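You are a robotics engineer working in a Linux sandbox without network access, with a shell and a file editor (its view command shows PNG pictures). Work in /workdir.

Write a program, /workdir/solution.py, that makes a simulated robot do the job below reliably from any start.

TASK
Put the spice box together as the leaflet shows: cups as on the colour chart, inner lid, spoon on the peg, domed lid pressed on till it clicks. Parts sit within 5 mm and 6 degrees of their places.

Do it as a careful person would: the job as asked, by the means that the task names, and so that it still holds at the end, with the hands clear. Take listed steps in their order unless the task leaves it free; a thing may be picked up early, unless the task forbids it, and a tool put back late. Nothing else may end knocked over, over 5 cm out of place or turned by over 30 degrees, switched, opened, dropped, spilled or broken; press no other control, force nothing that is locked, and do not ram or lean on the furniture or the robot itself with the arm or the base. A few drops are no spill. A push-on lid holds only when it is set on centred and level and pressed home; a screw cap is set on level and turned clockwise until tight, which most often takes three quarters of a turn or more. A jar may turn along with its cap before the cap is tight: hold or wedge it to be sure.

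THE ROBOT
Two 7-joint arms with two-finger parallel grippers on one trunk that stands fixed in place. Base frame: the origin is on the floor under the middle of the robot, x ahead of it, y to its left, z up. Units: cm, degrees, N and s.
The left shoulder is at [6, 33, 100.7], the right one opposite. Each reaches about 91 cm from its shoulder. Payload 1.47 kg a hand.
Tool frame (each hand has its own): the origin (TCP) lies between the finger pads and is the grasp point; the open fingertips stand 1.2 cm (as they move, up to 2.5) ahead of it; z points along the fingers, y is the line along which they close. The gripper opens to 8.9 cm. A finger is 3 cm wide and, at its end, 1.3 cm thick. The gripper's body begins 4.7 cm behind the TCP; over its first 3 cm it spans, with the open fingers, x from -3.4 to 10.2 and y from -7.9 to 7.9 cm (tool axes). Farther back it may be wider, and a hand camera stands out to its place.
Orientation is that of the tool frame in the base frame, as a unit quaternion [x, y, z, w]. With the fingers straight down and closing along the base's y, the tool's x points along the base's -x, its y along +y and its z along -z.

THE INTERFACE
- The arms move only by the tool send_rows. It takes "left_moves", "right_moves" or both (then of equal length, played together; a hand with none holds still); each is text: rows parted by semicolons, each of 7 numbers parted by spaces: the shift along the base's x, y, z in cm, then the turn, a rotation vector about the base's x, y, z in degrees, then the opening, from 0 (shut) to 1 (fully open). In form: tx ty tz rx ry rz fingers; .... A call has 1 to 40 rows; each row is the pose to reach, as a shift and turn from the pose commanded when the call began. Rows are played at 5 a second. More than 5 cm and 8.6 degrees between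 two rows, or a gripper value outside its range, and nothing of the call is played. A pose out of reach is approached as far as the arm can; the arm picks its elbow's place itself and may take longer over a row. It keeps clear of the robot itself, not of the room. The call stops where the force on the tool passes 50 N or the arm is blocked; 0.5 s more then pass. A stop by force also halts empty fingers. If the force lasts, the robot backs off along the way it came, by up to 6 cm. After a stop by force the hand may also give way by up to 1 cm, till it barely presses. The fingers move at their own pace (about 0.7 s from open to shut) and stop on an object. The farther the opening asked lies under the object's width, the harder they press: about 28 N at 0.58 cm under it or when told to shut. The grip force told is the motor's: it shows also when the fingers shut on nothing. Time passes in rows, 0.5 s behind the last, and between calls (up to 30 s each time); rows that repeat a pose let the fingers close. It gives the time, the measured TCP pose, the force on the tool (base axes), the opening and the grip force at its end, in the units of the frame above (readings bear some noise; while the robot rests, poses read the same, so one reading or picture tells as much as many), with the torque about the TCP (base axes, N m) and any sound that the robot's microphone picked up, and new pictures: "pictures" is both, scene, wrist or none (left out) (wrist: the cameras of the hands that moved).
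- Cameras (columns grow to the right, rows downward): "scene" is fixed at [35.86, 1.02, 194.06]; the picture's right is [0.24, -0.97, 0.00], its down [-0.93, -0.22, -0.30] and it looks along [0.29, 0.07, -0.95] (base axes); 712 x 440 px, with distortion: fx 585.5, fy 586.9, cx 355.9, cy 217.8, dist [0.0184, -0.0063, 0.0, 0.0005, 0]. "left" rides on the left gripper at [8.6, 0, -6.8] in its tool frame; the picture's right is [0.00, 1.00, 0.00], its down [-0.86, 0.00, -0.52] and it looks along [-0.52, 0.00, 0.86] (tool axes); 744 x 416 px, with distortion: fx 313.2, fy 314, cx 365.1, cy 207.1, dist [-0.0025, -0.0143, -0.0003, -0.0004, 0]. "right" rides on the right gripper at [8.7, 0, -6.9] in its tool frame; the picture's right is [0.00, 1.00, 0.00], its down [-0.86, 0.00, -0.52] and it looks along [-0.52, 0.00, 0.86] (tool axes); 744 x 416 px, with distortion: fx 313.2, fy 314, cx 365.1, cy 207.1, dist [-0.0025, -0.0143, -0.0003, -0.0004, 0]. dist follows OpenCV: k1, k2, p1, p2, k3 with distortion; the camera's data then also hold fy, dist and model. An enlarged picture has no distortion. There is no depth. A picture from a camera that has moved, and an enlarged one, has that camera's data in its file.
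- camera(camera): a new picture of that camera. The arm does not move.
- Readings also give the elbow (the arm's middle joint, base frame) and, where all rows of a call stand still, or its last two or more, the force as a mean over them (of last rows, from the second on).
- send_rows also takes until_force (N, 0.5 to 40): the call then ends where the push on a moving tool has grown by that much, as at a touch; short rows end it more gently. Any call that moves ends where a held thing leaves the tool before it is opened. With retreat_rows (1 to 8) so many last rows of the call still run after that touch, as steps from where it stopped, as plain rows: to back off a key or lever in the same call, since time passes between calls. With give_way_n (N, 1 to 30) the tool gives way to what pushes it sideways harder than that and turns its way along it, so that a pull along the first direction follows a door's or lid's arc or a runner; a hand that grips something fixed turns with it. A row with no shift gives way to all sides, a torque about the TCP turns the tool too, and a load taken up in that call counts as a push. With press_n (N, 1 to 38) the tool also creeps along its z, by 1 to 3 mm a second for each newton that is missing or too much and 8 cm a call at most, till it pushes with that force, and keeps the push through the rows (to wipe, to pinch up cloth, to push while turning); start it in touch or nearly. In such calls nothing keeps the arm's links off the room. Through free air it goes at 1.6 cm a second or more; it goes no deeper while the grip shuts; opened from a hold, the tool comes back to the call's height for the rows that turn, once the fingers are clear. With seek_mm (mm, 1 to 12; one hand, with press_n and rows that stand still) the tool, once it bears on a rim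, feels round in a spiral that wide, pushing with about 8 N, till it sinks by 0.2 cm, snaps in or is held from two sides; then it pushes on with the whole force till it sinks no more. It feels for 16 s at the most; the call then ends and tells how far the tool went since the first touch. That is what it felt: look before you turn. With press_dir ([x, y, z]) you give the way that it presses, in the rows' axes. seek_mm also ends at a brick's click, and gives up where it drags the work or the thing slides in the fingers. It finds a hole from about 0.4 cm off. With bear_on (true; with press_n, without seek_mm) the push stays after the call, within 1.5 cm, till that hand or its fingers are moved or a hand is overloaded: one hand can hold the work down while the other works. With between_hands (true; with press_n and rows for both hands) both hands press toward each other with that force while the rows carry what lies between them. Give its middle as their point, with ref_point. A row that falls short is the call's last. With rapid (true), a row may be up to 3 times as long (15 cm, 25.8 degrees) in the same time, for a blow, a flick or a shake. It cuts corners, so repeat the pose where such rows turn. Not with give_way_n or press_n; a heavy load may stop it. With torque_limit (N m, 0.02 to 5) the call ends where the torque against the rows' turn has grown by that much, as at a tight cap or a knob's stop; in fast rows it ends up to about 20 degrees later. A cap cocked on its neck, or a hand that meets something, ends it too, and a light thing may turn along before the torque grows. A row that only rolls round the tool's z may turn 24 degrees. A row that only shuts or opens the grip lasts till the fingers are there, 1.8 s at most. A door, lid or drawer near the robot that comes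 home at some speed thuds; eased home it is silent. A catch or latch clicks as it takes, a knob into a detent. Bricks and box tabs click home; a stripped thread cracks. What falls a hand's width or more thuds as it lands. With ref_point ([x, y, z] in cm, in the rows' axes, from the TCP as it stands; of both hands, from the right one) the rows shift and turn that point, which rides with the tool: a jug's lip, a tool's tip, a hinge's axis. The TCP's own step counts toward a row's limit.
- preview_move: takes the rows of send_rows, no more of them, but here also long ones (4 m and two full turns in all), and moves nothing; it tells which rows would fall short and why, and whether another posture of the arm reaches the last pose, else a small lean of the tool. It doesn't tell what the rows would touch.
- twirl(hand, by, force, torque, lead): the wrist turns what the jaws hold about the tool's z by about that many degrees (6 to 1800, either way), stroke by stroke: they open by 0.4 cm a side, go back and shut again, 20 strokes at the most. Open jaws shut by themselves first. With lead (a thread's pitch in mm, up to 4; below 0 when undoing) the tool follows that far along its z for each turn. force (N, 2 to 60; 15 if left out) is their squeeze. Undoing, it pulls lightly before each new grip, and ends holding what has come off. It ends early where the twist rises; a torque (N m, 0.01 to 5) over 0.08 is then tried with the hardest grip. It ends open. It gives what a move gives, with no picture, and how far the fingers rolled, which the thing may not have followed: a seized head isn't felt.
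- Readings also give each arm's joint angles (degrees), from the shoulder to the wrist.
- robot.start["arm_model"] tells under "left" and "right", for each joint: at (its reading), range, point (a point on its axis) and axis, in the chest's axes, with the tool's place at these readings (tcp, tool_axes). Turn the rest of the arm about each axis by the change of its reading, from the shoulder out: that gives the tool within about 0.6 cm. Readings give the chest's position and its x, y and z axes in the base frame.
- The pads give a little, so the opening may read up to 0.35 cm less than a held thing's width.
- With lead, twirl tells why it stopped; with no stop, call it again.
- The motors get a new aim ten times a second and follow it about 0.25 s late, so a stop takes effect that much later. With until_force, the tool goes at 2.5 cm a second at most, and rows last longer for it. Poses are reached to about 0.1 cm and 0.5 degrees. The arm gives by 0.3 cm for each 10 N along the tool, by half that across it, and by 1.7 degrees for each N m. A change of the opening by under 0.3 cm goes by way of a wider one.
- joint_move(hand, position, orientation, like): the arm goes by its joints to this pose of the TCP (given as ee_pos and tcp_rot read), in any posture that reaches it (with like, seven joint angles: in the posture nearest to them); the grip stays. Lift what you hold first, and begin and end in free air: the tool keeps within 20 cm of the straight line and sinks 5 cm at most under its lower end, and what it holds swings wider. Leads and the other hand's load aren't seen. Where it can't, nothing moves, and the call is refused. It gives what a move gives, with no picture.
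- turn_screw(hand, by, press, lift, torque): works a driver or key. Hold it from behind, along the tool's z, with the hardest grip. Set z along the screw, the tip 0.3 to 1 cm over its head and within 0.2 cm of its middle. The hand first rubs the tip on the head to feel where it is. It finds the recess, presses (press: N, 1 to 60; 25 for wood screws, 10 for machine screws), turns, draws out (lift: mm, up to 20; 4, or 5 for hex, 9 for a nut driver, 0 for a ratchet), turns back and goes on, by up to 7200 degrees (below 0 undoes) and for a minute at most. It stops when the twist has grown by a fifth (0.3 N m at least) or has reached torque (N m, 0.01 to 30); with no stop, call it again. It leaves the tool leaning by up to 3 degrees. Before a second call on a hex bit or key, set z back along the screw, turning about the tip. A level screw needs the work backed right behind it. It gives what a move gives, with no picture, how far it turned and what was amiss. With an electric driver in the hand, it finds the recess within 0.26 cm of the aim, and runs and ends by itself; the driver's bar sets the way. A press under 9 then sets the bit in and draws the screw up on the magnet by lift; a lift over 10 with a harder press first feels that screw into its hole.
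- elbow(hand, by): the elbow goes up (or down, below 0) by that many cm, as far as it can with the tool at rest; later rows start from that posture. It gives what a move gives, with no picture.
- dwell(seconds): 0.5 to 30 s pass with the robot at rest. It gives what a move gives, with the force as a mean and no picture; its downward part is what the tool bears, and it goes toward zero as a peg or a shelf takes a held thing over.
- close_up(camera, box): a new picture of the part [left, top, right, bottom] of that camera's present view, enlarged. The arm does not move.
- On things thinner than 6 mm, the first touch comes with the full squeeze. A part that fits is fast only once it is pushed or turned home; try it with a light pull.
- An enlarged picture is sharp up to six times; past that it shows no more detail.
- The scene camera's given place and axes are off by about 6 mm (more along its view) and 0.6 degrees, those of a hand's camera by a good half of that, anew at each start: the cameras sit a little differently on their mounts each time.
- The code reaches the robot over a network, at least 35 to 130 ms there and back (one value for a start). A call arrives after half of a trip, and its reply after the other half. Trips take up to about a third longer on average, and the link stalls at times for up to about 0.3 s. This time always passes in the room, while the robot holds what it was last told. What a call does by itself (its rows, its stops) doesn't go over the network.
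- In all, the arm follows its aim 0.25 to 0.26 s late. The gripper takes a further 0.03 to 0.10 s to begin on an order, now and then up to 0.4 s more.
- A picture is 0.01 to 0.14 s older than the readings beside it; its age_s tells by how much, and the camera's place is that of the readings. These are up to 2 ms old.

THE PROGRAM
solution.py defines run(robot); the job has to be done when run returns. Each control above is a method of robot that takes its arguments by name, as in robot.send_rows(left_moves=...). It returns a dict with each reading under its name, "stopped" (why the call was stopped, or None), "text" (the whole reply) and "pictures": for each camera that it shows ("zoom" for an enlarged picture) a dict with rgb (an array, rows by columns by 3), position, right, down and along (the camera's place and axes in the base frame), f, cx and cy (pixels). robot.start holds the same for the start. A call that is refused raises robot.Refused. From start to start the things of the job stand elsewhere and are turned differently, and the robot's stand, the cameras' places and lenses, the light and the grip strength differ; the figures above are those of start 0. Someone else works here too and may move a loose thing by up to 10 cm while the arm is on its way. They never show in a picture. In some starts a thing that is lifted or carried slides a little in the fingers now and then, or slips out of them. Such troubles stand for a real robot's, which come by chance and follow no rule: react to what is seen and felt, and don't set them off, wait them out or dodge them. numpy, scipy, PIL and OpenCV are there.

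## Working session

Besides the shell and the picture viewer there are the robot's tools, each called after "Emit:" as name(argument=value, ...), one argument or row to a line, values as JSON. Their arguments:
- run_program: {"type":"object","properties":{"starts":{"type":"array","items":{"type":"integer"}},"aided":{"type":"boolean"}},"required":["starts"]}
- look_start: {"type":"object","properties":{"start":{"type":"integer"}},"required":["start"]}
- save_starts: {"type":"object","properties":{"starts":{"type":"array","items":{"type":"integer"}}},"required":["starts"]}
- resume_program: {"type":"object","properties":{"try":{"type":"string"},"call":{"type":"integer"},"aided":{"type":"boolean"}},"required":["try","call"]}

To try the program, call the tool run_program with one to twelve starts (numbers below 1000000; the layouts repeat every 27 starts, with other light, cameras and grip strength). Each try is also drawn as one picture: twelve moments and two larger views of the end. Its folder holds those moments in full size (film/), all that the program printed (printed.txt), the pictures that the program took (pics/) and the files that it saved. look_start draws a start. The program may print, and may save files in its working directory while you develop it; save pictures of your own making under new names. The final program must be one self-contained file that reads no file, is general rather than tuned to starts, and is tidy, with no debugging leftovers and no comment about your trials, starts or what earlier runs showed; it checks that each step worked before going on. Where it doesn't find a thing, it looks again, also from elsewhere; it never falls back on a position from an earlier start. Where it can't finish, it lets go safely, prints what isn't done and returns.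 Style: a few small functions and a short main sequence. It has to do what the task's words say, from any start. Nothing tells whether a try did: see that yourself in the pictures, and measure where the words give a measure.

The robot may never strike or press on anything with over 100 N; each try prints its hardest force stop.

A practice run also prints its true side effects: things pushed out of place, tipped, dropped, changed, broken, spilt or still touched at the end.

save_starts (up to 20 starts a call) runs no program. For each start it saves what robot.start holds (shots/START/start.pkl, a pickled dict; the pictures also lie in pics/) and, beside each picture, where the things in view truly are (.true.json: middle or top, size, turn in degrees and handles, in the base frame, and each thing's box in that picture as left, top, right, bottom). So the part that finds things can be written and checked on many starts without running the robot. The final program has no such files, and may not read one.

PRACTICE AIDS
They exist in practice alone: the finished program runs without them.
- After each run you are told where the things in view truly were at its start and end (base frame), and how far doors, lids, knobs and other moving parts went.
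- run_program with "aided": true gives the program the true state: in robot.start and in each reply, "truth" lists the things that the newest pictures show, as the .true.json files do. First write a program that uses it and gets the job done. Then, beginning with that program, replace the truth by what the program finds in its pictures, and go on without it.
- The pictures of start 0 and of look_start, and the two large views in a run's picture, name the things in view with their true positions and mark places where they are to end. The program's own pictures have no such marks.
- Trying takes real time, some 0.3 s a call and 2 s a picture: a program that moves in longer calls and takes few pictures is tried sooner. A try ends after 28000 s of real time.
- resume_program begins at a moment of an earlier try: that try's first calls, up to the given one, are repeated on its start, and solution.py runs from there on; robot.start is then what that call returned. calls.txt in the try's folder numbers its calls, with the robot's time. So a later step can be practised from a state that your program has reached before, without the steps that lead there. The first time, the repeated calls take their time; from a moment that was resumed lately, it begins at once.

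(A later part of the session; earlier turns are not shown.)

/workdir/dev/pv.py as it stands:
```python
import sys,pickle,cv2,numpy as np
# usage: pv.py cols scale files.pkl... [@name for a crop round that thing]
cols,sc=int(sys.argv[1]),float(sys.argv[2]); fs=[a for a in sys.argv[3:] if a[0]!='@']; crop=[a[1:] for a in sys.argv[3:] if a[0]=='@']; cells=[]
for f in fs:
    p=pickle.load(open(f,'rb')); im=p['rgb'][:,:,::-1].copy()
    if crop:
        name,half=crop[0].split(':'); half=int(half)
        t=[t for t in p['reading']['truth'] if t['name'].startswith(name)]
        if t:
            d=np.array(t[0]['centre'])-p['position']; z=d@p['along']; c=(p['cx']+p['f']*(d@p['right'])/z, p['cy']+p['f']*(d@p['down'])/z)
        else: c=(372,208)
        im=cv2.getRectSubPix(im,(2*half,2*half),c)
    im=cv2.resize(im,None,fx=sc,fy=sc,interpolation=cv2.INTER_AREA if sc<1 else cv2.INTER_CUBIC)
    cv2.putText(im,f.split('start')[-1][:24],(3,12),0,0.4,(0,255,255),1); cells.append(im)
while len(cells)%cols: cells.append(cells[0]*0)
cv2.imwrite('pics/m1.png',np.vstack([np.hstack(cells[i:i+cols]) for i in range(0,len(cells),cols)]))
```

Emit:
run_program(
  starts=[224,225,226,227,228,229,230,231,232,233,234,235],
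  aided=true,
)

```text
start 224: the program ran to its end; ended at 428 s after 252 calls; force stops 0; side effects: none; picture: runs/024_start224/film.png
truly, at the start (base frame, cm): round spice box middle [68.0, 5.4, 76.6], turned -88.0 degrees; yellow spice cup middle [69.0, 18.4, 75.7], turned -85.0 degrees; red spice cup middle [69.5, 27.2, 75.7], turned -80.0 degrees; white spice cup middle [58.6, 28.8, 75.7], turned -95.0 degrees; green spice cup middle [54.0, 20.7, 75.7], turned -101.0 degrees; pink spice cup middle [78.4, 34.3, 75.7], turned -95.0 degrees; blue spice cup middle [60.7, 37.5, 75.7], turned -71.0 degrees; black spice cup middle [82.4, 17.5, 75.7], turned -99.0 degrees; brass inner lid middle [82.1, -19.7, 75.1], turned -99.0 degrees; spice spoon middle [68.7, -12.6, 74.5], turned -63.0 degrees; domed lid middle [59.5, -33.1, 76.6], turned -88.0 degrees
truly, at the end (base frame, cm): round spice box middle [68.2, 5.5, 76.6], turned -88.0 degrees; yellow spice cup middle [68.3, 5.8, 76.1], turned -93.0 degrees; red spice cup middle [73.6, 5.6, 76.1], turned -129.0 degrees; white spice cup middle [70.9, 10.2, 76.1], turned -112.0 degrees; green spice cup middle [65.5, 10.2, 76.1], turned -109.0 degrees; pink spice cup middle [63.0, 5.6, 76.1], turned 132.0 degrees; blue spice cup middle [65.6, 1.0, 76.1], turned -100.0 degrees; black spice cup middle [71.0, 1.0, 76.1], turned -69.0 degrees; brass inner lid middle [68.4, 5.5, 78.9], turned -77.0 degrees; spice spoon middle [68.4, 2.9, 78.6], turned -90.0 degrees; domed lid middle [68.2, 5.5, 80.8], turned -55.0 degrees
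The spice box is put together.

start 225: the program ran to its end; ended at 431 s after 247 calls; force stops 0; side effects: none; picture: runs/024_start225/film.png
truly, at the start (base frame, cm): round spice box middle [72.5, 6.2, 76.6], turned -91.0 degrees; yellow spice cup middle [58.7, 9.9, 75.7], turned -113.0 degrees; red spice cup middle [69.5, 23.2, 75.7], turned -102.0 degrees; white spice cup middle [57.3, 29.4, 75.7], turned -95.0 degrees; green spice cup middle [55.5, 18.6, 75.7], turned -95.0 degrees; pink spice cup middle [66.1, 39.2, 75.7], turned -91.0 degrees; blue spice cup middle [58.2, 40.7, 75.7], turned -122.0 degrees; black spice cup middle [87.4, 18.3, 75.7], turned -115.0 degrees; brass inner lid middle [80.6, -17.2, 75.1], turned -75.0 degrees; spice spoon middle [58.5, -13.7, 74.5], turned -71.0 degrees; domed lid middle [61.4, -29.0, 76.6], turned -91.0 degrees
truly, at the end (base frame, cm): round spice box middle [72.6, 6.3, 76.6], turned -90.0 degrees; yellow spice cup middle [72.6, 6.6, 76.1], turned -85.0 degrees; red spice cup middle [78.0, 6.7, 76.1], turned -120.0 degrees; white spice cup middle [75.3, 11.1, 76.1], turned -116.0 degrees; green spice cup middle [69.8, 10.9, 76.1], turned -95.0 degrees; pink spice cup middle [67.2, 6.5, 76.1], turned 168.0 degrees; blue spice cup middle [69.8, 1.8, 76.1], turned -148.0 degrees; black spice cup middle [75.2, 1.7, 76.1], turned -69.0 degrees; brass inner lid middle [72.7, 6.4, 78.9], turned -56.0 degrees; spice spoon middle [72.8, 3.7, 78.6], turned -89.0 degrees; domed lid middle [72.6, 6.3, 80.8], turned -64.0 degrees
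The spice box is put together.

start 226: the program ran to its end; ended at 418 s after 251 calls; force stops 0; side effects: none; picture: runs/024_start226/film.png
truly, at the start (base frame, cm): round spice box middle [68.1, 5.6, 76.6], turned -97.0 degrees; yellow spice cup middle [68.9, 22.1, 75.7], turned -86.0 degrees; red spice cup middle [67.0, 29.5, 75.7], turned -88.0 degrees; white spice cup middle [54.9, 29.8, 75.7], turned -77.0 degrees; green spice cup middle [54.5, 19.9, 75.7], turned -96.0 degrees; pink spice cup middle [71.9, 40.7, 75.7], turned -96.0 degrees; blue spice cup middle [64.6, 38.1, 75.7], turned -90.0 degrees; black spice cup middle [81.2, 26.3, 75.7], turned -102.0 degrees; brass inner lid middle [78.5, -17.0, 75.1], turned -90.0 degrees; spice spoon middle [66.5, -9.6, 74.5], turned -82.0 degrees; domed lid middle [60.7, -26.4, 76.6], turned -88.0 degrees
truly, at the end (base frame, cm): round spice box middle [68.1, 5.7, 76.6], turned -97.0 degrees; yellow spice cup middle [68.1, 6.0, 76.1], turned -102.0 degrees; red spice cup middle [73.5, 5.8, 76.1], turned -174.0 degrees; white spice cup middle [70.7, 10.4, 76.1], turned -89.0 degrees; green spice cup middle [65.4, 10.4, 76.1], turned -99.0 degrees; pink spice cup middle [62.7, 5.9, 76.1], turned 171.0 degrees; blue spice cup middle [65.4, 1.1, 76.1], turned -114.0 degrees; black spice cup middle [70.8, 1.1, 76.1], turned -81.0 degrees; brass inner lid middle [68.2, 5.7, 78.9], turned -71.0 degrees; spice spoon middle [68.2, 2.9, 78.6], turned -91.0 degrees; domed lid middle [68.1, 5.7, 80.8], turned -63.0 degrees
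The spice box is put together.

start 227: the program ran to its end; ended at 417 s after 247 calls; force stops 0; side effects: none; picture: runs/024_start227/film.png
truly, at the start (base frame, cm): round spice box middle [69.5, 4.5, 76.6], turned -104.0 degrees; yellow spice cup middle [68.6, 19.9, 75.7], turned -97.0 degrees; red spice cup middle [66.3, 28.0, 75.7], turned -87.0 degrees; white spice cup middle [56.4, 30.0, 75.7], turned -115.0 degrees; green spice cup middle [57.1, 20.0, 75.7], turned -89.0 degrees; pink spice cup middle [74.4, 37.5, 75.7], turned -72.0 degrees; blue spice cup middle [63.0, 42.7, 75.7], turned -68.0 degrees; black spice cup middle [76.6, 29.1, 75.7], turned -76.0 degrees; brass inner lid middle [78.6, -15.1, 75.1], turned -92.0 degrees; spice spoon middle [56.2, -14.2, 74.5], turned -117.0 degrees; domed lid middle [61.1, -32.9, 76.6], turned -94.0 degrees
truly, at the end (base frame, cm): round spice box middle [69.9, 4.6, 76.6], turned -104.0 degrees; yellow spice cup middle [70.0, 4.8, 76.1], turned -112.0 degrees; red spice cup middle [75.2, 4.6, 76.1], turned -105.0 degrees; white spice cup middle [72.5, 9.3, 76.1], turned -133.0 degrees; green spice cup middle [67.2, 9.1, 76.1], turned -97.0 degrees; pink spice cup middle [64.5, 4.6, 76.1], turned -161.0 degrees; blue spice cup middle [67.2, 0.1, 76.1], turned -106.0 degrees; black spice cup middle [72.6, -0.1, 76.1], turned -162.0 degrees; brass inner lid middle [69.9, 4.4, 78.9], turned -75.0 degrees; spice spoon middle [69.8, 1.5, 78.6], turned -91.0 degrees; domed lid middle [69.9, 4.6, 80.8], turned -64.0 degrees; colour chart middle [100.0, -28.3, 82.9], turned -88.0 degrees
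The spice box is put together.

start 228: the program ran to its end; ended at 417 s after 255 calls; force stops 0; side effects: none; picture: runs/024_start228/film.png
truly, at the start (base frame, cm): round spice box middle [66.3, 7.1, 76.6], turned -80.0 degrees; yellow spice cup middle [66.9, 21.5, 75.7], turned -92.0 degrees; red spice cup middle [68.9, 29.1, 75.7], turned -83.0 degrees; white spice cup middle [58.0, 30.0, 75.7], turned -116.0 degrees; green spice cup middle [59.2, 21.3, 75.7], turned -83.0 degrees; pink spice cup middle [70.9, 38.6, 75.7], turned -104.0 degrees; blue spice cup middle [58.9, 38.5, 75.7], turned -105.0 degrees; black spice cup middle [80.0, 28.8, 75.7], turned -80.0 degrees; brass inner lid middle [80.3, -13.9, 75.1], turned -93.0 degrees; spice spoon middle [58.0, -11.1, 74.5], turned -96.0 degrees; domed lid middle [60.4, -27.0, 76.6], turned -91.0 degrees
truly, at the end (base frame, cm): round spice box middle [66.3, 7.2, 76.6], turned -81.0 degrees; yellow spice cup middle [66.5, 7.4, 76.1], turned -105.0 degrees; red spice cup middle [71.6, 7.1, 76.1], turned -100.0 degrees; white spice cup middle [69.0, 11.9, 76.1], turned -128.0 degrees; green spice cup middle [63.6, 11.9, 76.1], turned -90.0 degrees; pink spice cup middle [61.0, 7.1, 76.1], turned 162.0 degrees; blue spice cup middle [63.7, 2.5, 76.1], turned -132.0 degrees; black spice cup middle [68.9, 2.5, 76.1], turned -55.0 degrees; brass inner lid middle [66.2, 7.3, 78.9], turned -73.0 degrees; spice spoon middle [66.3, 4.5, 78.6], turned -89.0 degrees; domed lid middle [66.3, 7.2, 80.8], turned -64.0 degrees; colour chart middle [90.2, -37.6, 82.9], turned -93.0 degrees
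The spice box is put together.

start 229: the program ran to its end; ended at 454 s after 263 calls; force stops 0; side effects: none; picture: runs/024_start229/film.png
truly, at the start (base frame, cm): round spice box middle [65.0, 2.9, 76.6], turned -97.0 degrees; yellow spice cup middle [67.2, 17.6, 75.7], turned -68.0 degrees; red spice cup middle [68.8, 29.6, 75.7], turned -67.0 degrees; white spice cup middle [57.8, 30.2, 75.7], turned -81.0 degrees; green spice cup middle [55.6, 19.1, 75.7], turned -115.0 degrees; pink spice cup middle [71.4, 41.8, 75.7], turned -73.0 degrees; blue spice cup middle [59.9, 42.3, 75.7], turned -85.0 degrees; black spice cup middle [83.2, 17.2, 75.7], turned -122.0 degrees; brass inner lid middle [80.9, -17.0, 75.1], turned -83.0 degrees; spice spoon middle [52.7, -13.0, 74.5], turned -90.0 degrees; domed lid middle [61.3, -28.3, 76.6], turned -88.0 degrees
truly, at the end (base frame, cm): round spice box middle [64.9, 3.0, 76.6], turned -97.0 degrees; yellow spice cup middle [65.0, 3.1, 76.1], turned -85.0 degrees; red spice cup middle [70.2, 2.9, 76.1], turned -96.0 degrees; white spice cup middle [67.5, 7.6, 76.1], turned -96.0 degrees; green spice cup middle [62.1, 7.6, 76.1], turned -124.0 degrees; pink spice cup middle [59.5, 2.9, 76.1], turned -175.0 degrees; blue spice cup middle [62.1, -1.7, 76.1], turned -121.0 degrees; black spice cup middle [67.4, -1.8, 76.1], turned 162.0 degrees; brass inner lid middle [64.8, 3.0, 78.9], turned -64.0 degrees; spice spoon middle [64.7, 0.4, 78.6], turned -90.0 degrees; domed lid middle [64.9, 3.0, 80.8], turned -62.0 degrees
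The spice box is put together.

start 230: the program ran to its end; ended at 514 s after 317 calls; force stops 0; side effects: none; picture: runs/024_start230/film.png
truly, at the start (base frame, cm): round spice box middle [69.3, 3.8, 76.6], turned -95.0 degrees; yellow spice cup middle [69.0, 18.2, 75.7], turned -99.0 degrees; red spice cup middle [67.6, 29.6, 75.7], turned -67.0 degrees; white spice cup middle [54.8, 29.7, 75.7], turned -60.0 degrees; green spice cup middle [56.7, 19.4, 75.7], turned -83.0 degrees; pink spice cup middle [68.3, 38.4, 75.7], turned -95.0 degrees; blue spice cup middle [60.0, 42.6, 75.7], turned -119.0 degrees; black spice cup middle [87.1, 15.5, 75.7], turned -109.0 degrees; brass inner lid middle [81.6, -20.4, 75.1], turned -106.0 degrees; spice spoon middle [57.1, -12.1, 74.5], turned -62.0 degrees; domed lid middle [60.4, -28.6, 76.6], turned -91.0 degrees
truly, at the end (base frame, cm): round spice box middle [69.7, 3.8, 76.6], turned -94.0 degrees; yellow spice cup middle [69.8, 4.0, 76.1], turned -109.0 degrees; red spice cup middle [75.1, 3.8, 76.1], turned -93.0 degrees; white spice cup middle [72.3, 8.5, 76.1], turned -76.0 degrees; green spice cup middle [66.9, 8.4, 76.1], turned -90.0 degrees; pink spice cup middle [64.4, 3.6, 76.1], turned 164.0 degrees; blue spice cup middle [67.1, -0.9, 76.1], turned -150.0 degrees; black spice cup middle [72.4, -0.8, 76.1], turned 173.0 degrees; brass inner lid middle [69.5, 3.9, 78.9], turned -86.0 degrees; spice spoon middle [69.3, 1.2, 78.6], turned -92.0 degrees; domed lid middle [69.7, 3.8, 80.8], turned -71.0 degrees
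Trying again: the part slipped out.
Trying again: the grip missed.
The spice box is put together.

start 231: the program ran to its end; ended at 424 s after 247 calls; force stops 0; side effects: none; picture: runs/024_start231/film.png
truly, at the start (base frame, cm): round spice box middle [71.7, 6.0, 76.6], turned -83.0 degrees; yellow spice cup middle [66.6, 20.3, 75.7], turned -101.0 degrees; red spice cup middle [68.3, 30.5, 75.7], turned -108.0 degrees; white spice cup middle [56.5, 30.3, 75.7], turned -99.0 degrees; green spice cup middle [57.7, 12.7, 75.7], turned -109.0 degrees; pink spice cup middle [70.3, 41.8, 75.7], turned -111.0 degrees; blue spice cup middle [56.0, 42.2, 75.7], turned -101.0 degrees; black spice cup middle [84.2, 24.5, 75.7], turned -106.0 degrees; brass inner lid middle [79.7, -19.6, 75.1], turned -99.0 degrees; spice spoon middle [56.3, -5.3, 74.5], turned -97.0 degrees; domed lid middle [61.5, -29.5, 76.6], turned -89.0 degrees
truly, at the end (base frame, cm): round spice box middle [72.2, 5.9, 76.6], turned -83.0 degrees; yellow spice cup middle [72.1, 6.0, 76.1], turned -86.0 degrees; red spice cup middle [77.4, 5.9, 76.1], turned -142.0 degrees; white spice cup middle [75.0, 10.5, 76.1], turned -119.0 degrees; green spice cup middle [69.4, 10.5, 76.1], turned -109.0 degrees; pink spice cup middle [66.9, 6.0, 76.1], turned 148.0 degrees; blue spice cup middle [69.6, 1.2, 76.1], turned -128.0 degrees; black spice cup middle [74.8, 1.3, 76.1], turned -60.0 degrees; brass inner lid middle [72.1, 6.0, 78.9], turned -79.0 degrees; spice spoon middle [72.1, 3.3, 78.6], turned -89.0 degrees; domed lid middle [72.2, 5.9, 80.8], turned -63.0 degrees
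The spice box is put together.

start 232: the program ran to its end; ended at 407 s after 247 calls; force stops 0; side effects: none; picture: runs/024_start232/film.png
truly, at the start (base frame, cm): round spice box middle [71.1, 3.6, 76.6], turned -67.0 degrees; yellow spice cup middle [67.0, 21.1, 75.7], turned -85.0 degrees; red spice cup middle [66.7, 29.3, 75.7], turned -86.0 degrees; white spice cup middle [56.0, 30.0, 75.7], turned -102.0 degrees; green spice cup middle [55.7, 11.8, 75.7], turned -82.0 degrees; pink spice cup middle [69.8, 38.8, 75.7], turned -118.0 degrees; blue spice cup middle [61.0, 41.9, 75.7], turned -108.0 degrees; black spice cup middle [81.3, 25.5, 75.7], turned -102.0 degrees; brass inner lid middle [79.4, -21.7, 75.1], turned -94.0 degrees; spice spoon middle [57.4, -3.2, 74.5], turned -92.0 degrees; domed lid middle [60.5, -30.0, 76.6], turned -92.0 degrees
truly, at the end (base frame, cm): round spice box middle [71.1, 3.8, 76.6], turned -67.0 degrees; yellow spice cup middle [71.0, 3.8, 76.1], turned -79.0 degrees; red spice cup middle [76.4, 4.0, 76.1], turned -104.0 degrees; white spice cup middle [73.7, 8.5, 76.1], turned -121.0 degrees; green spice cup middle [68.5, 8.5, 76.1], turned -81.0 degrees; pink spice cup middle [65.9, 3.9, 76.1], turned 149.0 degrees; blue spice cup middle [68.4, -0.7, 76.1], turned -136.0 degrees; black spice cup middle [73.8, -0.8, 76.1], turned -66.0 degrees; brass inner lid middle [71.3, 3.8, 78.9], turned -73.0 degrees; spice spoon middle [71.3, 1.0, 78.6], turned -90.0 degrees; domed lid middle [71.1, 3.8, 80.8], turned -66.0 degrees
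The spice box is put together.

start 233: the program ran to its end; ended at 450 s after 261 calls; force stops 0; side effects: none; picture: runs/024_start233/film.png
truly, at the start (base frame, cm): round spice box middle [67.9, 6.5, 76.6], turned -84.0 degrees; yellow spice cup middle [68.3, 22.4, 75.7], turned -83.0 degrees; red spice cup middle [66.2, 30.6, 75.7], turned -85.0 degrees; white spice cup middle [58.0, 29.3, 75.7], turned -123.0 degrees; green spice cup middle [59.0, 20.9, 75.7], turned -87.0 degrees; pink spice cup middle [74.2, 40.5, 75.7], turned -88.0 degrees; blue spice cup middle [54.8, 41.0, 75.7], turned -67.0 degrees; black spice cup middle [80.6, 26.8, 75.7], turned -87.0 degrees; brass inner lid middle [79.5, -16.8, 75.1], turned -93.0 degrees; spice spoon middle [60.4, -15.5, 74.5], turned -111.0 degrees; domed lid middle [59.8, -30.6, 76.6], turned -89.0 degrees
truly, at the end (base frame, cm): round spice box middle [68.1, 6.6, 76.6], turned -84.0 degrees; yellow spice cup middle [68.2, 6.8, 76.1], turned -94.0 degrees; red spice cup middle [73.5, 6.7, 76.1], turned -149.0 degrees; white spice cup middle [70.9, 11.2, 76.1], turned -140.0 degrees; green spice cup middle [65.5, 11.3, 76.1], turned -96.0 degrees; pink spice cup middle [62.8, 6.6, 76.1], turned -176.0 degrees; blue spice cup middle [65.6, 2.0, 76.1], turned -99.0 degrees; black spice cup middle [70.9, 2.0, 76.1], turned -46.0 degrees; brass inner lid middle [68.0, 6.5, 78.9], turned -73.0 degrees; spice spoon middle [68.0, 3.7, 78.6], turned -90.0 degrees; domed lid middle [68.1, 6.6, 80.8], turned -59.0 degrees
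Trying again: the grip missed.
The spice box is put together.

start 234: the program ran to its end; ended at 446 s after 261 calls; force stops 0; side effects: none; picture: runs/024_start234/film.png
truly, at the start (base frame, cm): round spice box middle [70.9, 6.7, 76.6], turned -93.0 degrees; yellow spice cup middle [69.8, 20.4, 75.7], turned -100.0 degrees; red spice cup middle [66.9, 29.4, 75.7], turned -87.0 degrees; white spice cup middle [55.7, 29.8, 75.7], turned -92.0 degrees; green spice cup middle [57.2, 22.3, 75.7], turned -107.0 degrees; pink spice cup middle [70.1, 40.0, 75.7], turned -118.0 degrees; blue spice cup middle [61.5, 39.6, 75.7], turned -116.0 degrees; black spice cup middle [76.4, 30.7, 75.7], turned -100.0 degrees; brass inner lid middle [78.0, -14.7, 75.1], turned -97.0 degrees; spice spoon middle [58.0, -4.9, 74.5], turned -107.0 degrees; domed lid middle [63.9, -34.1, 76.6], turned -89.0 degrees
truly, at the end (base frame, cm): round spice box middle [71.3, 6.9, 76.6], turned -93.0 degrees; yellow spice cup middle [71.5, 7.0, 76.1], turned -109.0 degrees; red spice cup middle [76.7, 6.9, 76.1], turned -114.0 degrees; white spice cup middle [74.0, 11.5, 76.1], turned -118.0 degrees; green spice cup middle [68.5, 11.5, 76.1], turned -112.0 degrees; pink spice cup middle [65.9, 6.9, 76.1], turned 143.0 degrees; blue spice cup middle [68.6, 2.3, 76.1], turned -150.0 degrees; black spice cup middle [74.0, 2.3, 76.1], turned -62.0 degrees; brass inner lid middle [71.3, 6.9, 78.9], turned -79.0 degrees; spice spoon middle [71.4, 4.1, 78.6], turned -88.0 degrees; domed lid middle [71.3, 6.9, 80.8], turned -56.0 degrees
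Trying again: the grip missed.
The spice box is put together.

start 235: the program ran to its end; ended at 480 s after 276 calls; force stops 0; side effects: none; picture: runs/024_start235/film.png
truly, at the start (base frame, cm): round spice box middle [71.4, 4.1, 76.6], turned -64.0 degrees; yellow spice cup middle [67.6, 21.0, 75.7], turned -84.0 degrees; red spice cup middle [69.0, 31.0, 75.7], turned -96.0 degrees; white spice cup middle [57.3, 29.9, 75.7], turned -102.0 degrees; green spice cup middle [54.7, 9.5, 75.7], turned -60.0 degrees; pink spice cup middle [77.0, 41.6, 75.7], turned -125.0 degrees; blue spice cup middle [58.0, 41.7, 75.7], turned -75.0 degrees; black spice cup middle [82.9, 22.8, 75.7], turned -62.0 degrees; brass inner lid middle [78.5, -17.0, 75.1], turned -90.0 degrees; spice spoon middle [56.6, -9.2, 74.5], turned -88.0 degrees; domed lid middle [59.9, -28.0, 76.6], turned -94.0 degrees
truly, at the end (base frame, cm): round spice box middle [71.6, 4.3, 76.6], turned -63.0 degrees; yellow spice cup middle [71.6, 4.6, 76.1], turned -73.0 degrees; red spice cup middle [77.0, 4.4, 76.1], turned -128.0 degrees; white spice cup middle [74.3, 9.0, 76.1], turned -119.0 degrees; green spice cup middle [69.0, 9.0, 76.1], turned -53.0 degrees; pink spice cup middle [66.4, 4.5, 76.1], turned 125.0 degrees; blue spice cup middle [69.0, -0.3, 76.1], turned -104.0 degrees; black spice cup middle [74.3, -0.3, 76.1], turned -19.0 degrees; brass inner lid middle [71.6, 4.1, 78.9], turned -73.0 degrees; spice spoon middle [71.6, 1.4, 78.6], turned -90.0 degrees; domed lid middle [71.6, 4.3, 80.8], turned -70.0 degrees
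Trying again: the part slipped out.
Trying again: the part slipped out.
The spice box is put together.
```

View /workdir/runs/024_start235/film.png

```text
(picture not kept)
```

```bash
cd /workdir && cp dev/main.py dev/main_v2.py; grep -H -E "touch 33|HEARD|TROUBLE|TILTED|NOT loc|STOP| off |peg" runs/024_*/log.txt | sed 's/runs.024_start//;s/.log.txt//' | cut -c1-170
```

```text
224:197 329.6 peg [ 0.02 -0.17  0.9 ] err [ 0.04 -0.05]
224:222 371.8 peg [ 0.13 -0.    0.9 ] err [ 0.03 -0.09]
224:233 388.3 peg [0.12 0.01 0.9 ] err [ 0.03 -0.11]
224:244 415.1 HEARD snap
224:244 415.1   touch 33 [0.2  0.27 2.11] F [-6.7, -1.0, 20.2] [-0.05, 0.19, -0.04]
224:245 416.5   off [ 0.    0.   -0.61  0.    0.    0.  ] goal [68.21  5.54 84.32 31.45 10.02  0.04] q [26.4, 55.2, 9.9, 58.7, -9.6, 56.8, 4.5]
225:196 335.4 peg [0.01 0.1  0.9 ] err [-0.03  0.06]
225:217 374.2 peg [-0.   0.1  0.9] err [-0.06  0.09]
225:228 390.8 peg [-0.    0.09  0.9 ] err [-0.05  0.05]
225:239 418.3 HEARD snap
225:239 418.3   touch 33 [0.27 0.1  2.12] F [-5.6, -3.8, 18.5] [-0.07, 0.1, 0.08]
225:240 419.5   off [ 0.01  0.01 -0.56  0.01 -0.22  0.06] goal [72.45  6.24 84.42 30.78 19.18 -0.15] q [32.6, 57.9, -3.9, 56.6, 4.4, 46.5, -2.1]
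226:200 329.6 peg [ 0.02 -0.01  0.9 ] err [0.06 0.02]
226:221 365.3 peg [-0.    0.03  0.9 ] err [0.09 0.01]
226:232 380.9 peg [0.02 0.01 0.9 ] err [0.07 0.01]
226:243 406.0 HEARD snap
226:243 406.0   touch 33 [0.2  0.13 2.11] F [-8.8, -6.9, 20.6] [-0.18, 0.21, 0.02]
226:244 407.4   off [ 0.01  0.01 -0.62  0.   -0.11  0.03] goal [68.16  5.72 84.33 31.92  9.91  0.03] q [27.6, 55.6, 8.0, 57.8, -7.8, 57.3, 3.4]
227:196 323.1 peg [-0.06 -0.11  0.9 ] err [-0.07 -0.09]
227:217 359.5 peg [-0.07 -0.22  0.9 ] err [-0.07 -0.08]
227:228 377.0 peg [-0.08 -0.21  0.9 ] err [-0.08 -0.09]
227:239 403.5 HEARD snap
227:239 403.5   touch 33 [0.32 0.27 2.12] F [-8.5, -2.9, 21.2] [-0.1, 0.2, 0.02]
227:240 404.8   off [ 0.01  0.01 -0.64 -0.05 -0.18 -0.19] goal [69.93  4.58 84.36 30.87  9.78  0.04] q [30.6, 58.7, -0.4, 51.6, 0.4, 60.0, -0.6]
228:104 167.1 TILTED black spice cup [68.8, 2.4, 81.7] 4 -58.0
228:204 327.8 peg [-0.14  0.1   0.9 ] err [-0.14  0.07]
228:225 363.8 peg [-0.13  0.08  0.9 ] err [-0.16  0.05]
228:236 379.6 peg [-0.13  0.09  0.9 ] err [-0.13  0.03]
228:247 405.4 HEARD snap
228:247 405.4   touch 33 [0.37 0.18 2.16] F [-4.3, -3.7, 21.9] [-0.11, 0.04, 0.04]
228:248 406.7   off [ 0.    0.01 -0.66  0.   -0.11  0.03] goal [66.25  7.13 84.36 33.8   7.61  0.2 ] q [31.6, 55.3, 3.8, 57.3, -3.3, 60.0, 1.3]
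229:212 359.9 peg [-0.11  0.06  0.9 ] err [-0.1   0.06]
229:233 398.3 peg [-0.17  0.07  0.9 ] err [-0.06  0.05]
229:244 414.2 peg [-0.17  0.08  0.9 ] err [-0.04  0.06]
229:255 441.4 HEARD snap
229:255 441.4   touch 33 [0.16 0.05 2.12] F [-7.1, -5.8, 25.8] [-0.12, 0.32, 0.02]
229:256 442.9   off [ 0.01  0.01 -0.77 -0.   -0.14 -0.08] goal [64.99  3.04 84.29 31.1   0.72  0.04] q [34.1, 53.7, -4.8, 58.6, 4.2, 67.4, -1.5]
230: 85 139.7 TILTED red spice cup [74.8, 3.7, 81.7] 4 -89.0
230:102 167.1 STOP stopped in row 7 (left hand): the held thing left the tool; the commanded pose is now the measured one at [85.96, 13.54, 84.59]
230:102 167.1 TROUBLE carry the part slipped out
230:227 366.4 peg [-0.03  0.12  0.9 ] err [-0.23 -0.01]
230:248 403.6 peg [-0.21  0.11  0.9 ] err [-0.2  -0.04]
230:259 419.2 peg [-0.21  0.12  0.9 ] err [-0.22 -0.03]
230:280 450.2 peg [-0.24 -0.    0.9 ] err [-0.25 -0.08]
230:286 464.0 TROUBLE pick the grip missed
230:298 476.7 peg [-0.25  0.04  0.9 ] err [-0.27 -0.07]
230:309 501.6 HEARD snap
230:309 501.6   touch 33 [0.33 0.12 2.26] F [-7.3, -4.7, 22.4] [-0.05, 0.12, -0.01]
230:310 503.0   off [ 0.01  0.   -0.67  0.01 -0.22  0.06] goal [69.42  3.69 84.53 29.88 10.6  -0.34] q [33.4, 54.7, -6.0, 59.2, 5.4, 56.0, -2.1]
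231:196 331.2 peg [-0.11  0.09  0.9 ] err [-0.22  0.01]
231:217 368.4 peg [-0.11  0.15  0.9 ] err [-0.16  0.09]
231:228 385.0 peg [-0.17  0.11  0.9 ] err [-0.16  0.08]
231:239 411.9 HEARD snap
231:239 411.9   touch 33 [0.22 0.11 2.13] F [-7.7, -5.1, 20.1] [-0.04, 0.2, 0.05]
231:240 413.4   off [ 0.02  0.01 -0.6  -0.03 -0.12  0.03] goal [71.92  5.79 84.43 30.32 16.15 -0.21] q [29.7, 59.1, 1.6, 53.3, -2.0, 51.7, 1.0]
232:196 318.0 peg [0.05 0.03 0.9 ] err [-0.01  0.  ]
232:217 353.5 peg [ 0.05 -0.02  0.9 ] err [ 0.01 -0.07]
232:228 369.0 peg [ 0.05 -0.01  0.9 ] err [-0.01 -0.06]
232:239 395.0 HEARD snap
232:239 395.0   touch 33 [0.17 0.14 2.11] F [-8.1, -4.7, 20.8] [-0.04, 0.15, 0.05]
232:240 396.4   off [ 0.01  0.   -0.62  0.    0.    0.  ] goal [71.06  3.75 84.39 29.74 13.04 -0.13] q [27.7, 56.4, 3.3, 56.9, -3.3, 53.8, 1.1]
233: 82 137.2 TROUBLE pick the grip missed
233:210 355.1 peg [-0.12 -0.04  0.9 ] err [-0.   -0.06]
233:231 392.5 peg [-0.15 -0.11  0.9 ] err [-0.02 -0.02]
233:242 409.5 peg [-0.16 -0.12  0.9 ] err [-0.04 -0.04]
233:253 436.7 HEARD snap
233:253 436.7   touch 33 [0.18 0.19 2.13] F [-8.4, -4.7, 20.8] [-0.02, 0.13, -0.06]
233:254 438.1   off [ 0.01  0.   -0.62 -0.03 -0.01  0.  ] goal [68.01  6.55 84.35 32.43 10.17  0.03] q [30.4, 56.0, 4.1, 56.8, -4.0, 57.3, 1.8]
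234:158 273.7 TROUBLE pick the grip missed
234:210 352.4 peg [-0.05  0.02  0.9 ] err [-0.11 -0.06]
234:231 388.0 peg [ 0.06 -0.    0.9 ] err [-0.02 -0.09]
234:242 405.2 peg [0.06 0.01 0.9 ] err [ 0.   -0.07]
234:253 433.1 HEARD snap
234:253 433.1   touch 33 [0.23 0.15 2.26] F [-8.7, -4.5, 20.7] [-0.05, 0.09, -0.04]
234:254 434.5   off [ 0.01  0.01 -0.62  0.    0.    0.  ] goal [70.86  6.59 84.58 31.54 16.15  0.1 ] q [28.8, 57.0, 4.8, 56.9, -4.9, 50.1, 1.9]
235:159 281.8 TROUBLE carry the part slipped out
235:172 302.3 STOP stopped in row 6 (left hand): the held thing left the tool; the commanded pose is now the measured one at [68.1, 23.36, 84.97]
235:172 302.3 TROUBLE carry the part slipped out
235:225 385.5 peg [-0.12 -0.13  0.9 ] err [-0.01 -0.16]
235:246 423.7 peg [-0.08 -0.17  0.9 ] err [ 0.03 -0.1 ]
235:257 439.9 peg [-0.08 -0.15  0.9 ] err [ 0.03 -0.08]
235:268 466.8 HEARD snap
235:268 466.8   touch 33 [0.17 0.21 2.42] F [-8.8, -3.0, 24.3] [-0.04, 0.18, 0.01]
235:269 468.2   off [ 0.03  0.01 -0.73 -0.02 -0.34  0.09] goal [71.52  4.23 84.81 29.54 13.46  0.13] q [32.6, 58.7, -6.2, 52.5, 6.6, 56.0, -2.7]
```

Emit:
look_start(
  start=235,
)

```text
time: 0.0
left_ee_pos: [45.2, 21.33, 103.57]
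left_tcp_rot: [0.0, 1.0, 0.0, 0.0]
left_contact_force: [0.1, 0.4, -0.1]
left_wrist_torque: [0.0, -0.01, -0.02]
left_gripper_width: 8.89
left_finger_force: 0.0
left_joint angles: [72.6, -21.6, -47.8, 119.3, -16.3, 76.1, -149.2]
left_elbow: [7.54, 41.34, 129.43]
right_ee_pos: [44.89, -11.22, 102.25]
right_tcp_rot: [0.0, 1.0, 0.0, 0.0]
right_contact_force: [-1.0, -0.3, 0.3]
right_wrist_torque: [0.0, 0.0, 0.01]
right_gripper_width: 8.86
right_finger_force: 0.1
right_joint angles: [33.2, -6.2, -3.8, 114.7, -0.4, 71.6, -150.4]
right_elbow: [8.01, -32.09, 130.38]
chest position: [0.0, 0.01, 100.71]
chest axes: [[1.0, -0.0004, 0.0], [0.0004, 1.0, 0.0], [0.0, 0.0, 1.0]]
pictures: runs/025_start235/pics/000_scene.png, runs/025_start235/pics/000_right.png, runs/025_start235/pics/000_left.png
```

```bash
cd /workdir && ls; ls pics | head -50; ls runs/023_start223 runs/023_start220 | head -120
```

```text
dev
keep011
pics
runs
shots
solution.py
start0
a.png
b.png
c.png
m.png
m0.png
m1.png
m12.png
m18.png
m2.png
m24.png
m30.png
m36.png
m6.png
runs/023_start220:
c_white0.pkl
c_white1.pkl
c_white2.pkl
calls.txt
film
film.png
log.txt
p004_calibrate.locate_box.pkl
p006_calibrate.locate_box.pkl
p008_calibrate.pkl
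p010_calibrate.pkl
p012_calibrate.pkl
p014_calibrate.pkl
p016_calibrate.pkl
p018_calibrate.pkl
p020_.pkl
p022_.pkl
p034_.pkl
p046_.pkl
p058_.pkl
p070_.pkl
p078_.pkl
p080_.pkl
p082_.pkl
p084_.pkl
p086_.pkl
p088_.pkl
p090_.pkl
pics
printed.txt
solution.py
wide0.pkl
wide1.pkl
wide2.pkl
wide3.pkl

runs/023_start223:
c_black0.pkl
c_black1.pkl
c_black2.pkl
c_red0.pkl
c_red1.pkl
c_red2.pkl
calls.txt
film
film.png
log.txt
p004_calibrate.locate_box.pkl
p006_calibrate.locate_box.pkl
p008_calibrate.pkl
p010_calibrate.pkl
p012_calibrate.pkl
p014_calibrate.pkl
p016_calibrate.pkl
p018_calibrate.pkl
p020_.pkl
p022_.pkl
p034_.pkl
p046_.pkl
p058_.pkl
p070_.pkl
p082_.pkl
p084_.pkl
p086_.pkl
p088_.pkl
p090_.pkl
p092_.pkl
p094_.pkl
p096_.pkl
p098_.pkl
p100_.pkl
pics
printed.txt
solution.py
wide0.pkl
wide1.pkl
wide2.pkl
wide3.pkl
```

```bash
cd /workdir && python3 - <<'E'
import cv2,numpy as np
a=cv2.imread('runs/025_start235/pics/000_scene.png'); print(a.shape)
cv2.imwrite('pics/a.png',cv2.resize(a,None,fx=1.8,fy=1.8,interpolation=cv2.INTER_CUBIC))
E
cat runs/025_start235/pics/000_scene.json | head -40; ls runs/025_start235 runs/025_start235/pics
```

```text
(440, 712, 3)
{"position": [39.87, -1.26, 188.2], "right": [0.2056, -0.9786, 0.0], "down": [-0.9371, -0.1968, -0.2882], "along": [0.2821, 0.0593, -0.9576], "f": 585.5, "cx": 355.9, "cy": 217.8, "fy": 586.9, "dist": [0.0184, -0.0063, 0.0, 0.0005, 0], "model": "radial", "age_s": 0.052}runs/025_start235:
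pics

runs/025_start235/pics:
000_left.json
000_left.png
000_right.json
000_right.png
000_scene.json
000_scene.png
```

View /workdir/pics/a.png

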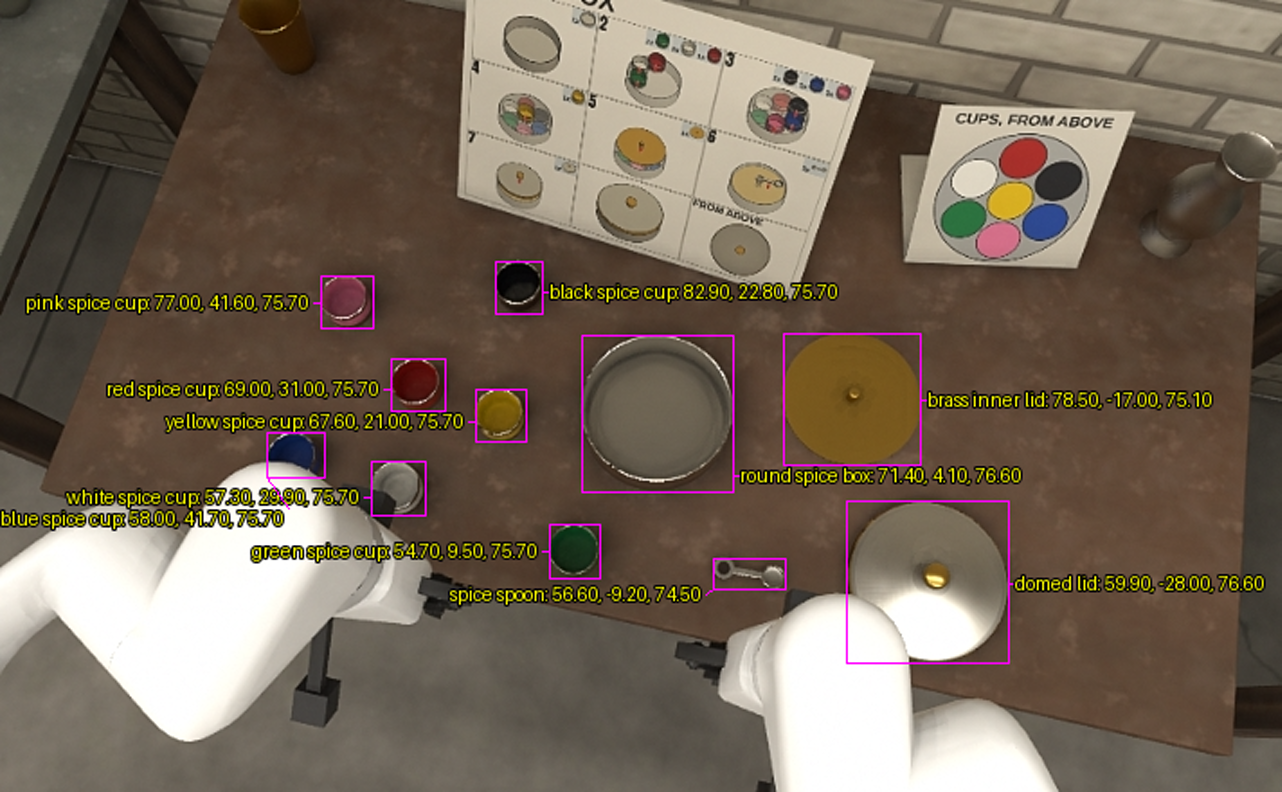

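```bash
cd /workdir && grep -H -E "left the tool|slipped|TILTED|thud" runs/0[12]*/log.txt | grep -v 023_ | sed 's/runs.//;s/.log.txt//;s/stopped in row//;s/the commanded pose is now the measured one//' | cut -c1-150; grep -l "left the tool" runs/0*/calls.txt runs/0*/printed.txt 2>/dev/null | head -30
```

```text
020_start200:278 458.5 STOP  11 (right hand): the held thing left the tool; 
020_start200:278 458.5 TROUBLE carry  11 (right hand): the held thing left the tool; the commanded pose is now th
020_start203:140 210.7 STOP  6 (left hand): the held thing left the tool; 
020_start203:140 210.7 TROUBLE carry the part slipped out
020_start203:153 228.9 TROUBLE carry the part slipped out
020_start203:203 311.4 TROUBLE carry the part slipped out
021_start209:110 174.2 TROUBLE carry the part slipped out
021_start209:194 309.9 TROUBLE carry the part slipped out
021_start209:344 574.6 STOP  7 (right hand): the held thing left the tool;  at [76.84, -7.75, 83.86]
021_start209:344 574.6 TROUBLE carry  7 (right hand): the held thing left the tool; the commanded pose is now the
021_start212: 97 158.1 STOP  9 (left hand): the held thing left the tool;  at [70.29, 16.89, 84.43]
021_start212: 97 158.1 TROUBLE carry  9 (left hand): the held thing left the tool; the commanded pose is now the 
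021_start212:102 163.9 TILTED red spice cup [79.0, 28.9, 75.7] 180 -92.0
022_start204:  1 391.4 TROUBLE carry the part slipped out
024_start228:104 167.1 TILTED black spice cup [68.8, 2.4, 81.7] 4 -58.0
024_start230: 85 139.7 TILTED red spice cup [74.8, 3.7, 81.7] 4 -89.0
024_start230:102 167.1 STOP  7 (left hand): the held thing left the tool;  at [85.96, 13.54, 84.59]
024_start230:102 167.1 TROUBLE carry the part slipped out
024_start235:159 281.8 TROUBLE carry the part slipped out
024_start235:172 302.3 STOP  6 (left hand): the held thing left the tool;  at [68.1, 23.36, 84.97]
024_start235:172 302.3 TROUBLE carry the part slipped out
runs/020_start200/printed.txt
runs/021_start209/printed.txt
runs/021_start212/printed.txt
```

```bash
cd /workdir && python3 dev/pv.py 3 2 runs/023_start223/c_red[012].pkl @red:80 && cp pics/m1.png pics/a.png && python3 dev/pv.py 3 2 runs/023_start223/c_black[012].pkl @black:80 && cp pics/m1.png pics/b.png && python3 dev/pv.py 3 2 runs/023_start220/c_white[012].pkl @white:80 && cp pics/m1.png pics/c.png && python3 dev/pv.py 2 0.645 runs/023_start223/wide[01].pkl && python3 - <<'E'
import cv2,numpy as np
ims=[cv2.imread('pics/%s.png'%n) for n in ('a','b','c','m1')]
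w=min(i.shape[1] for i in ims)
cv2.imwrite('pics/m.png',np.vstack([i[:,:w] for i in ims]))
E
```

```text
(no output)
```

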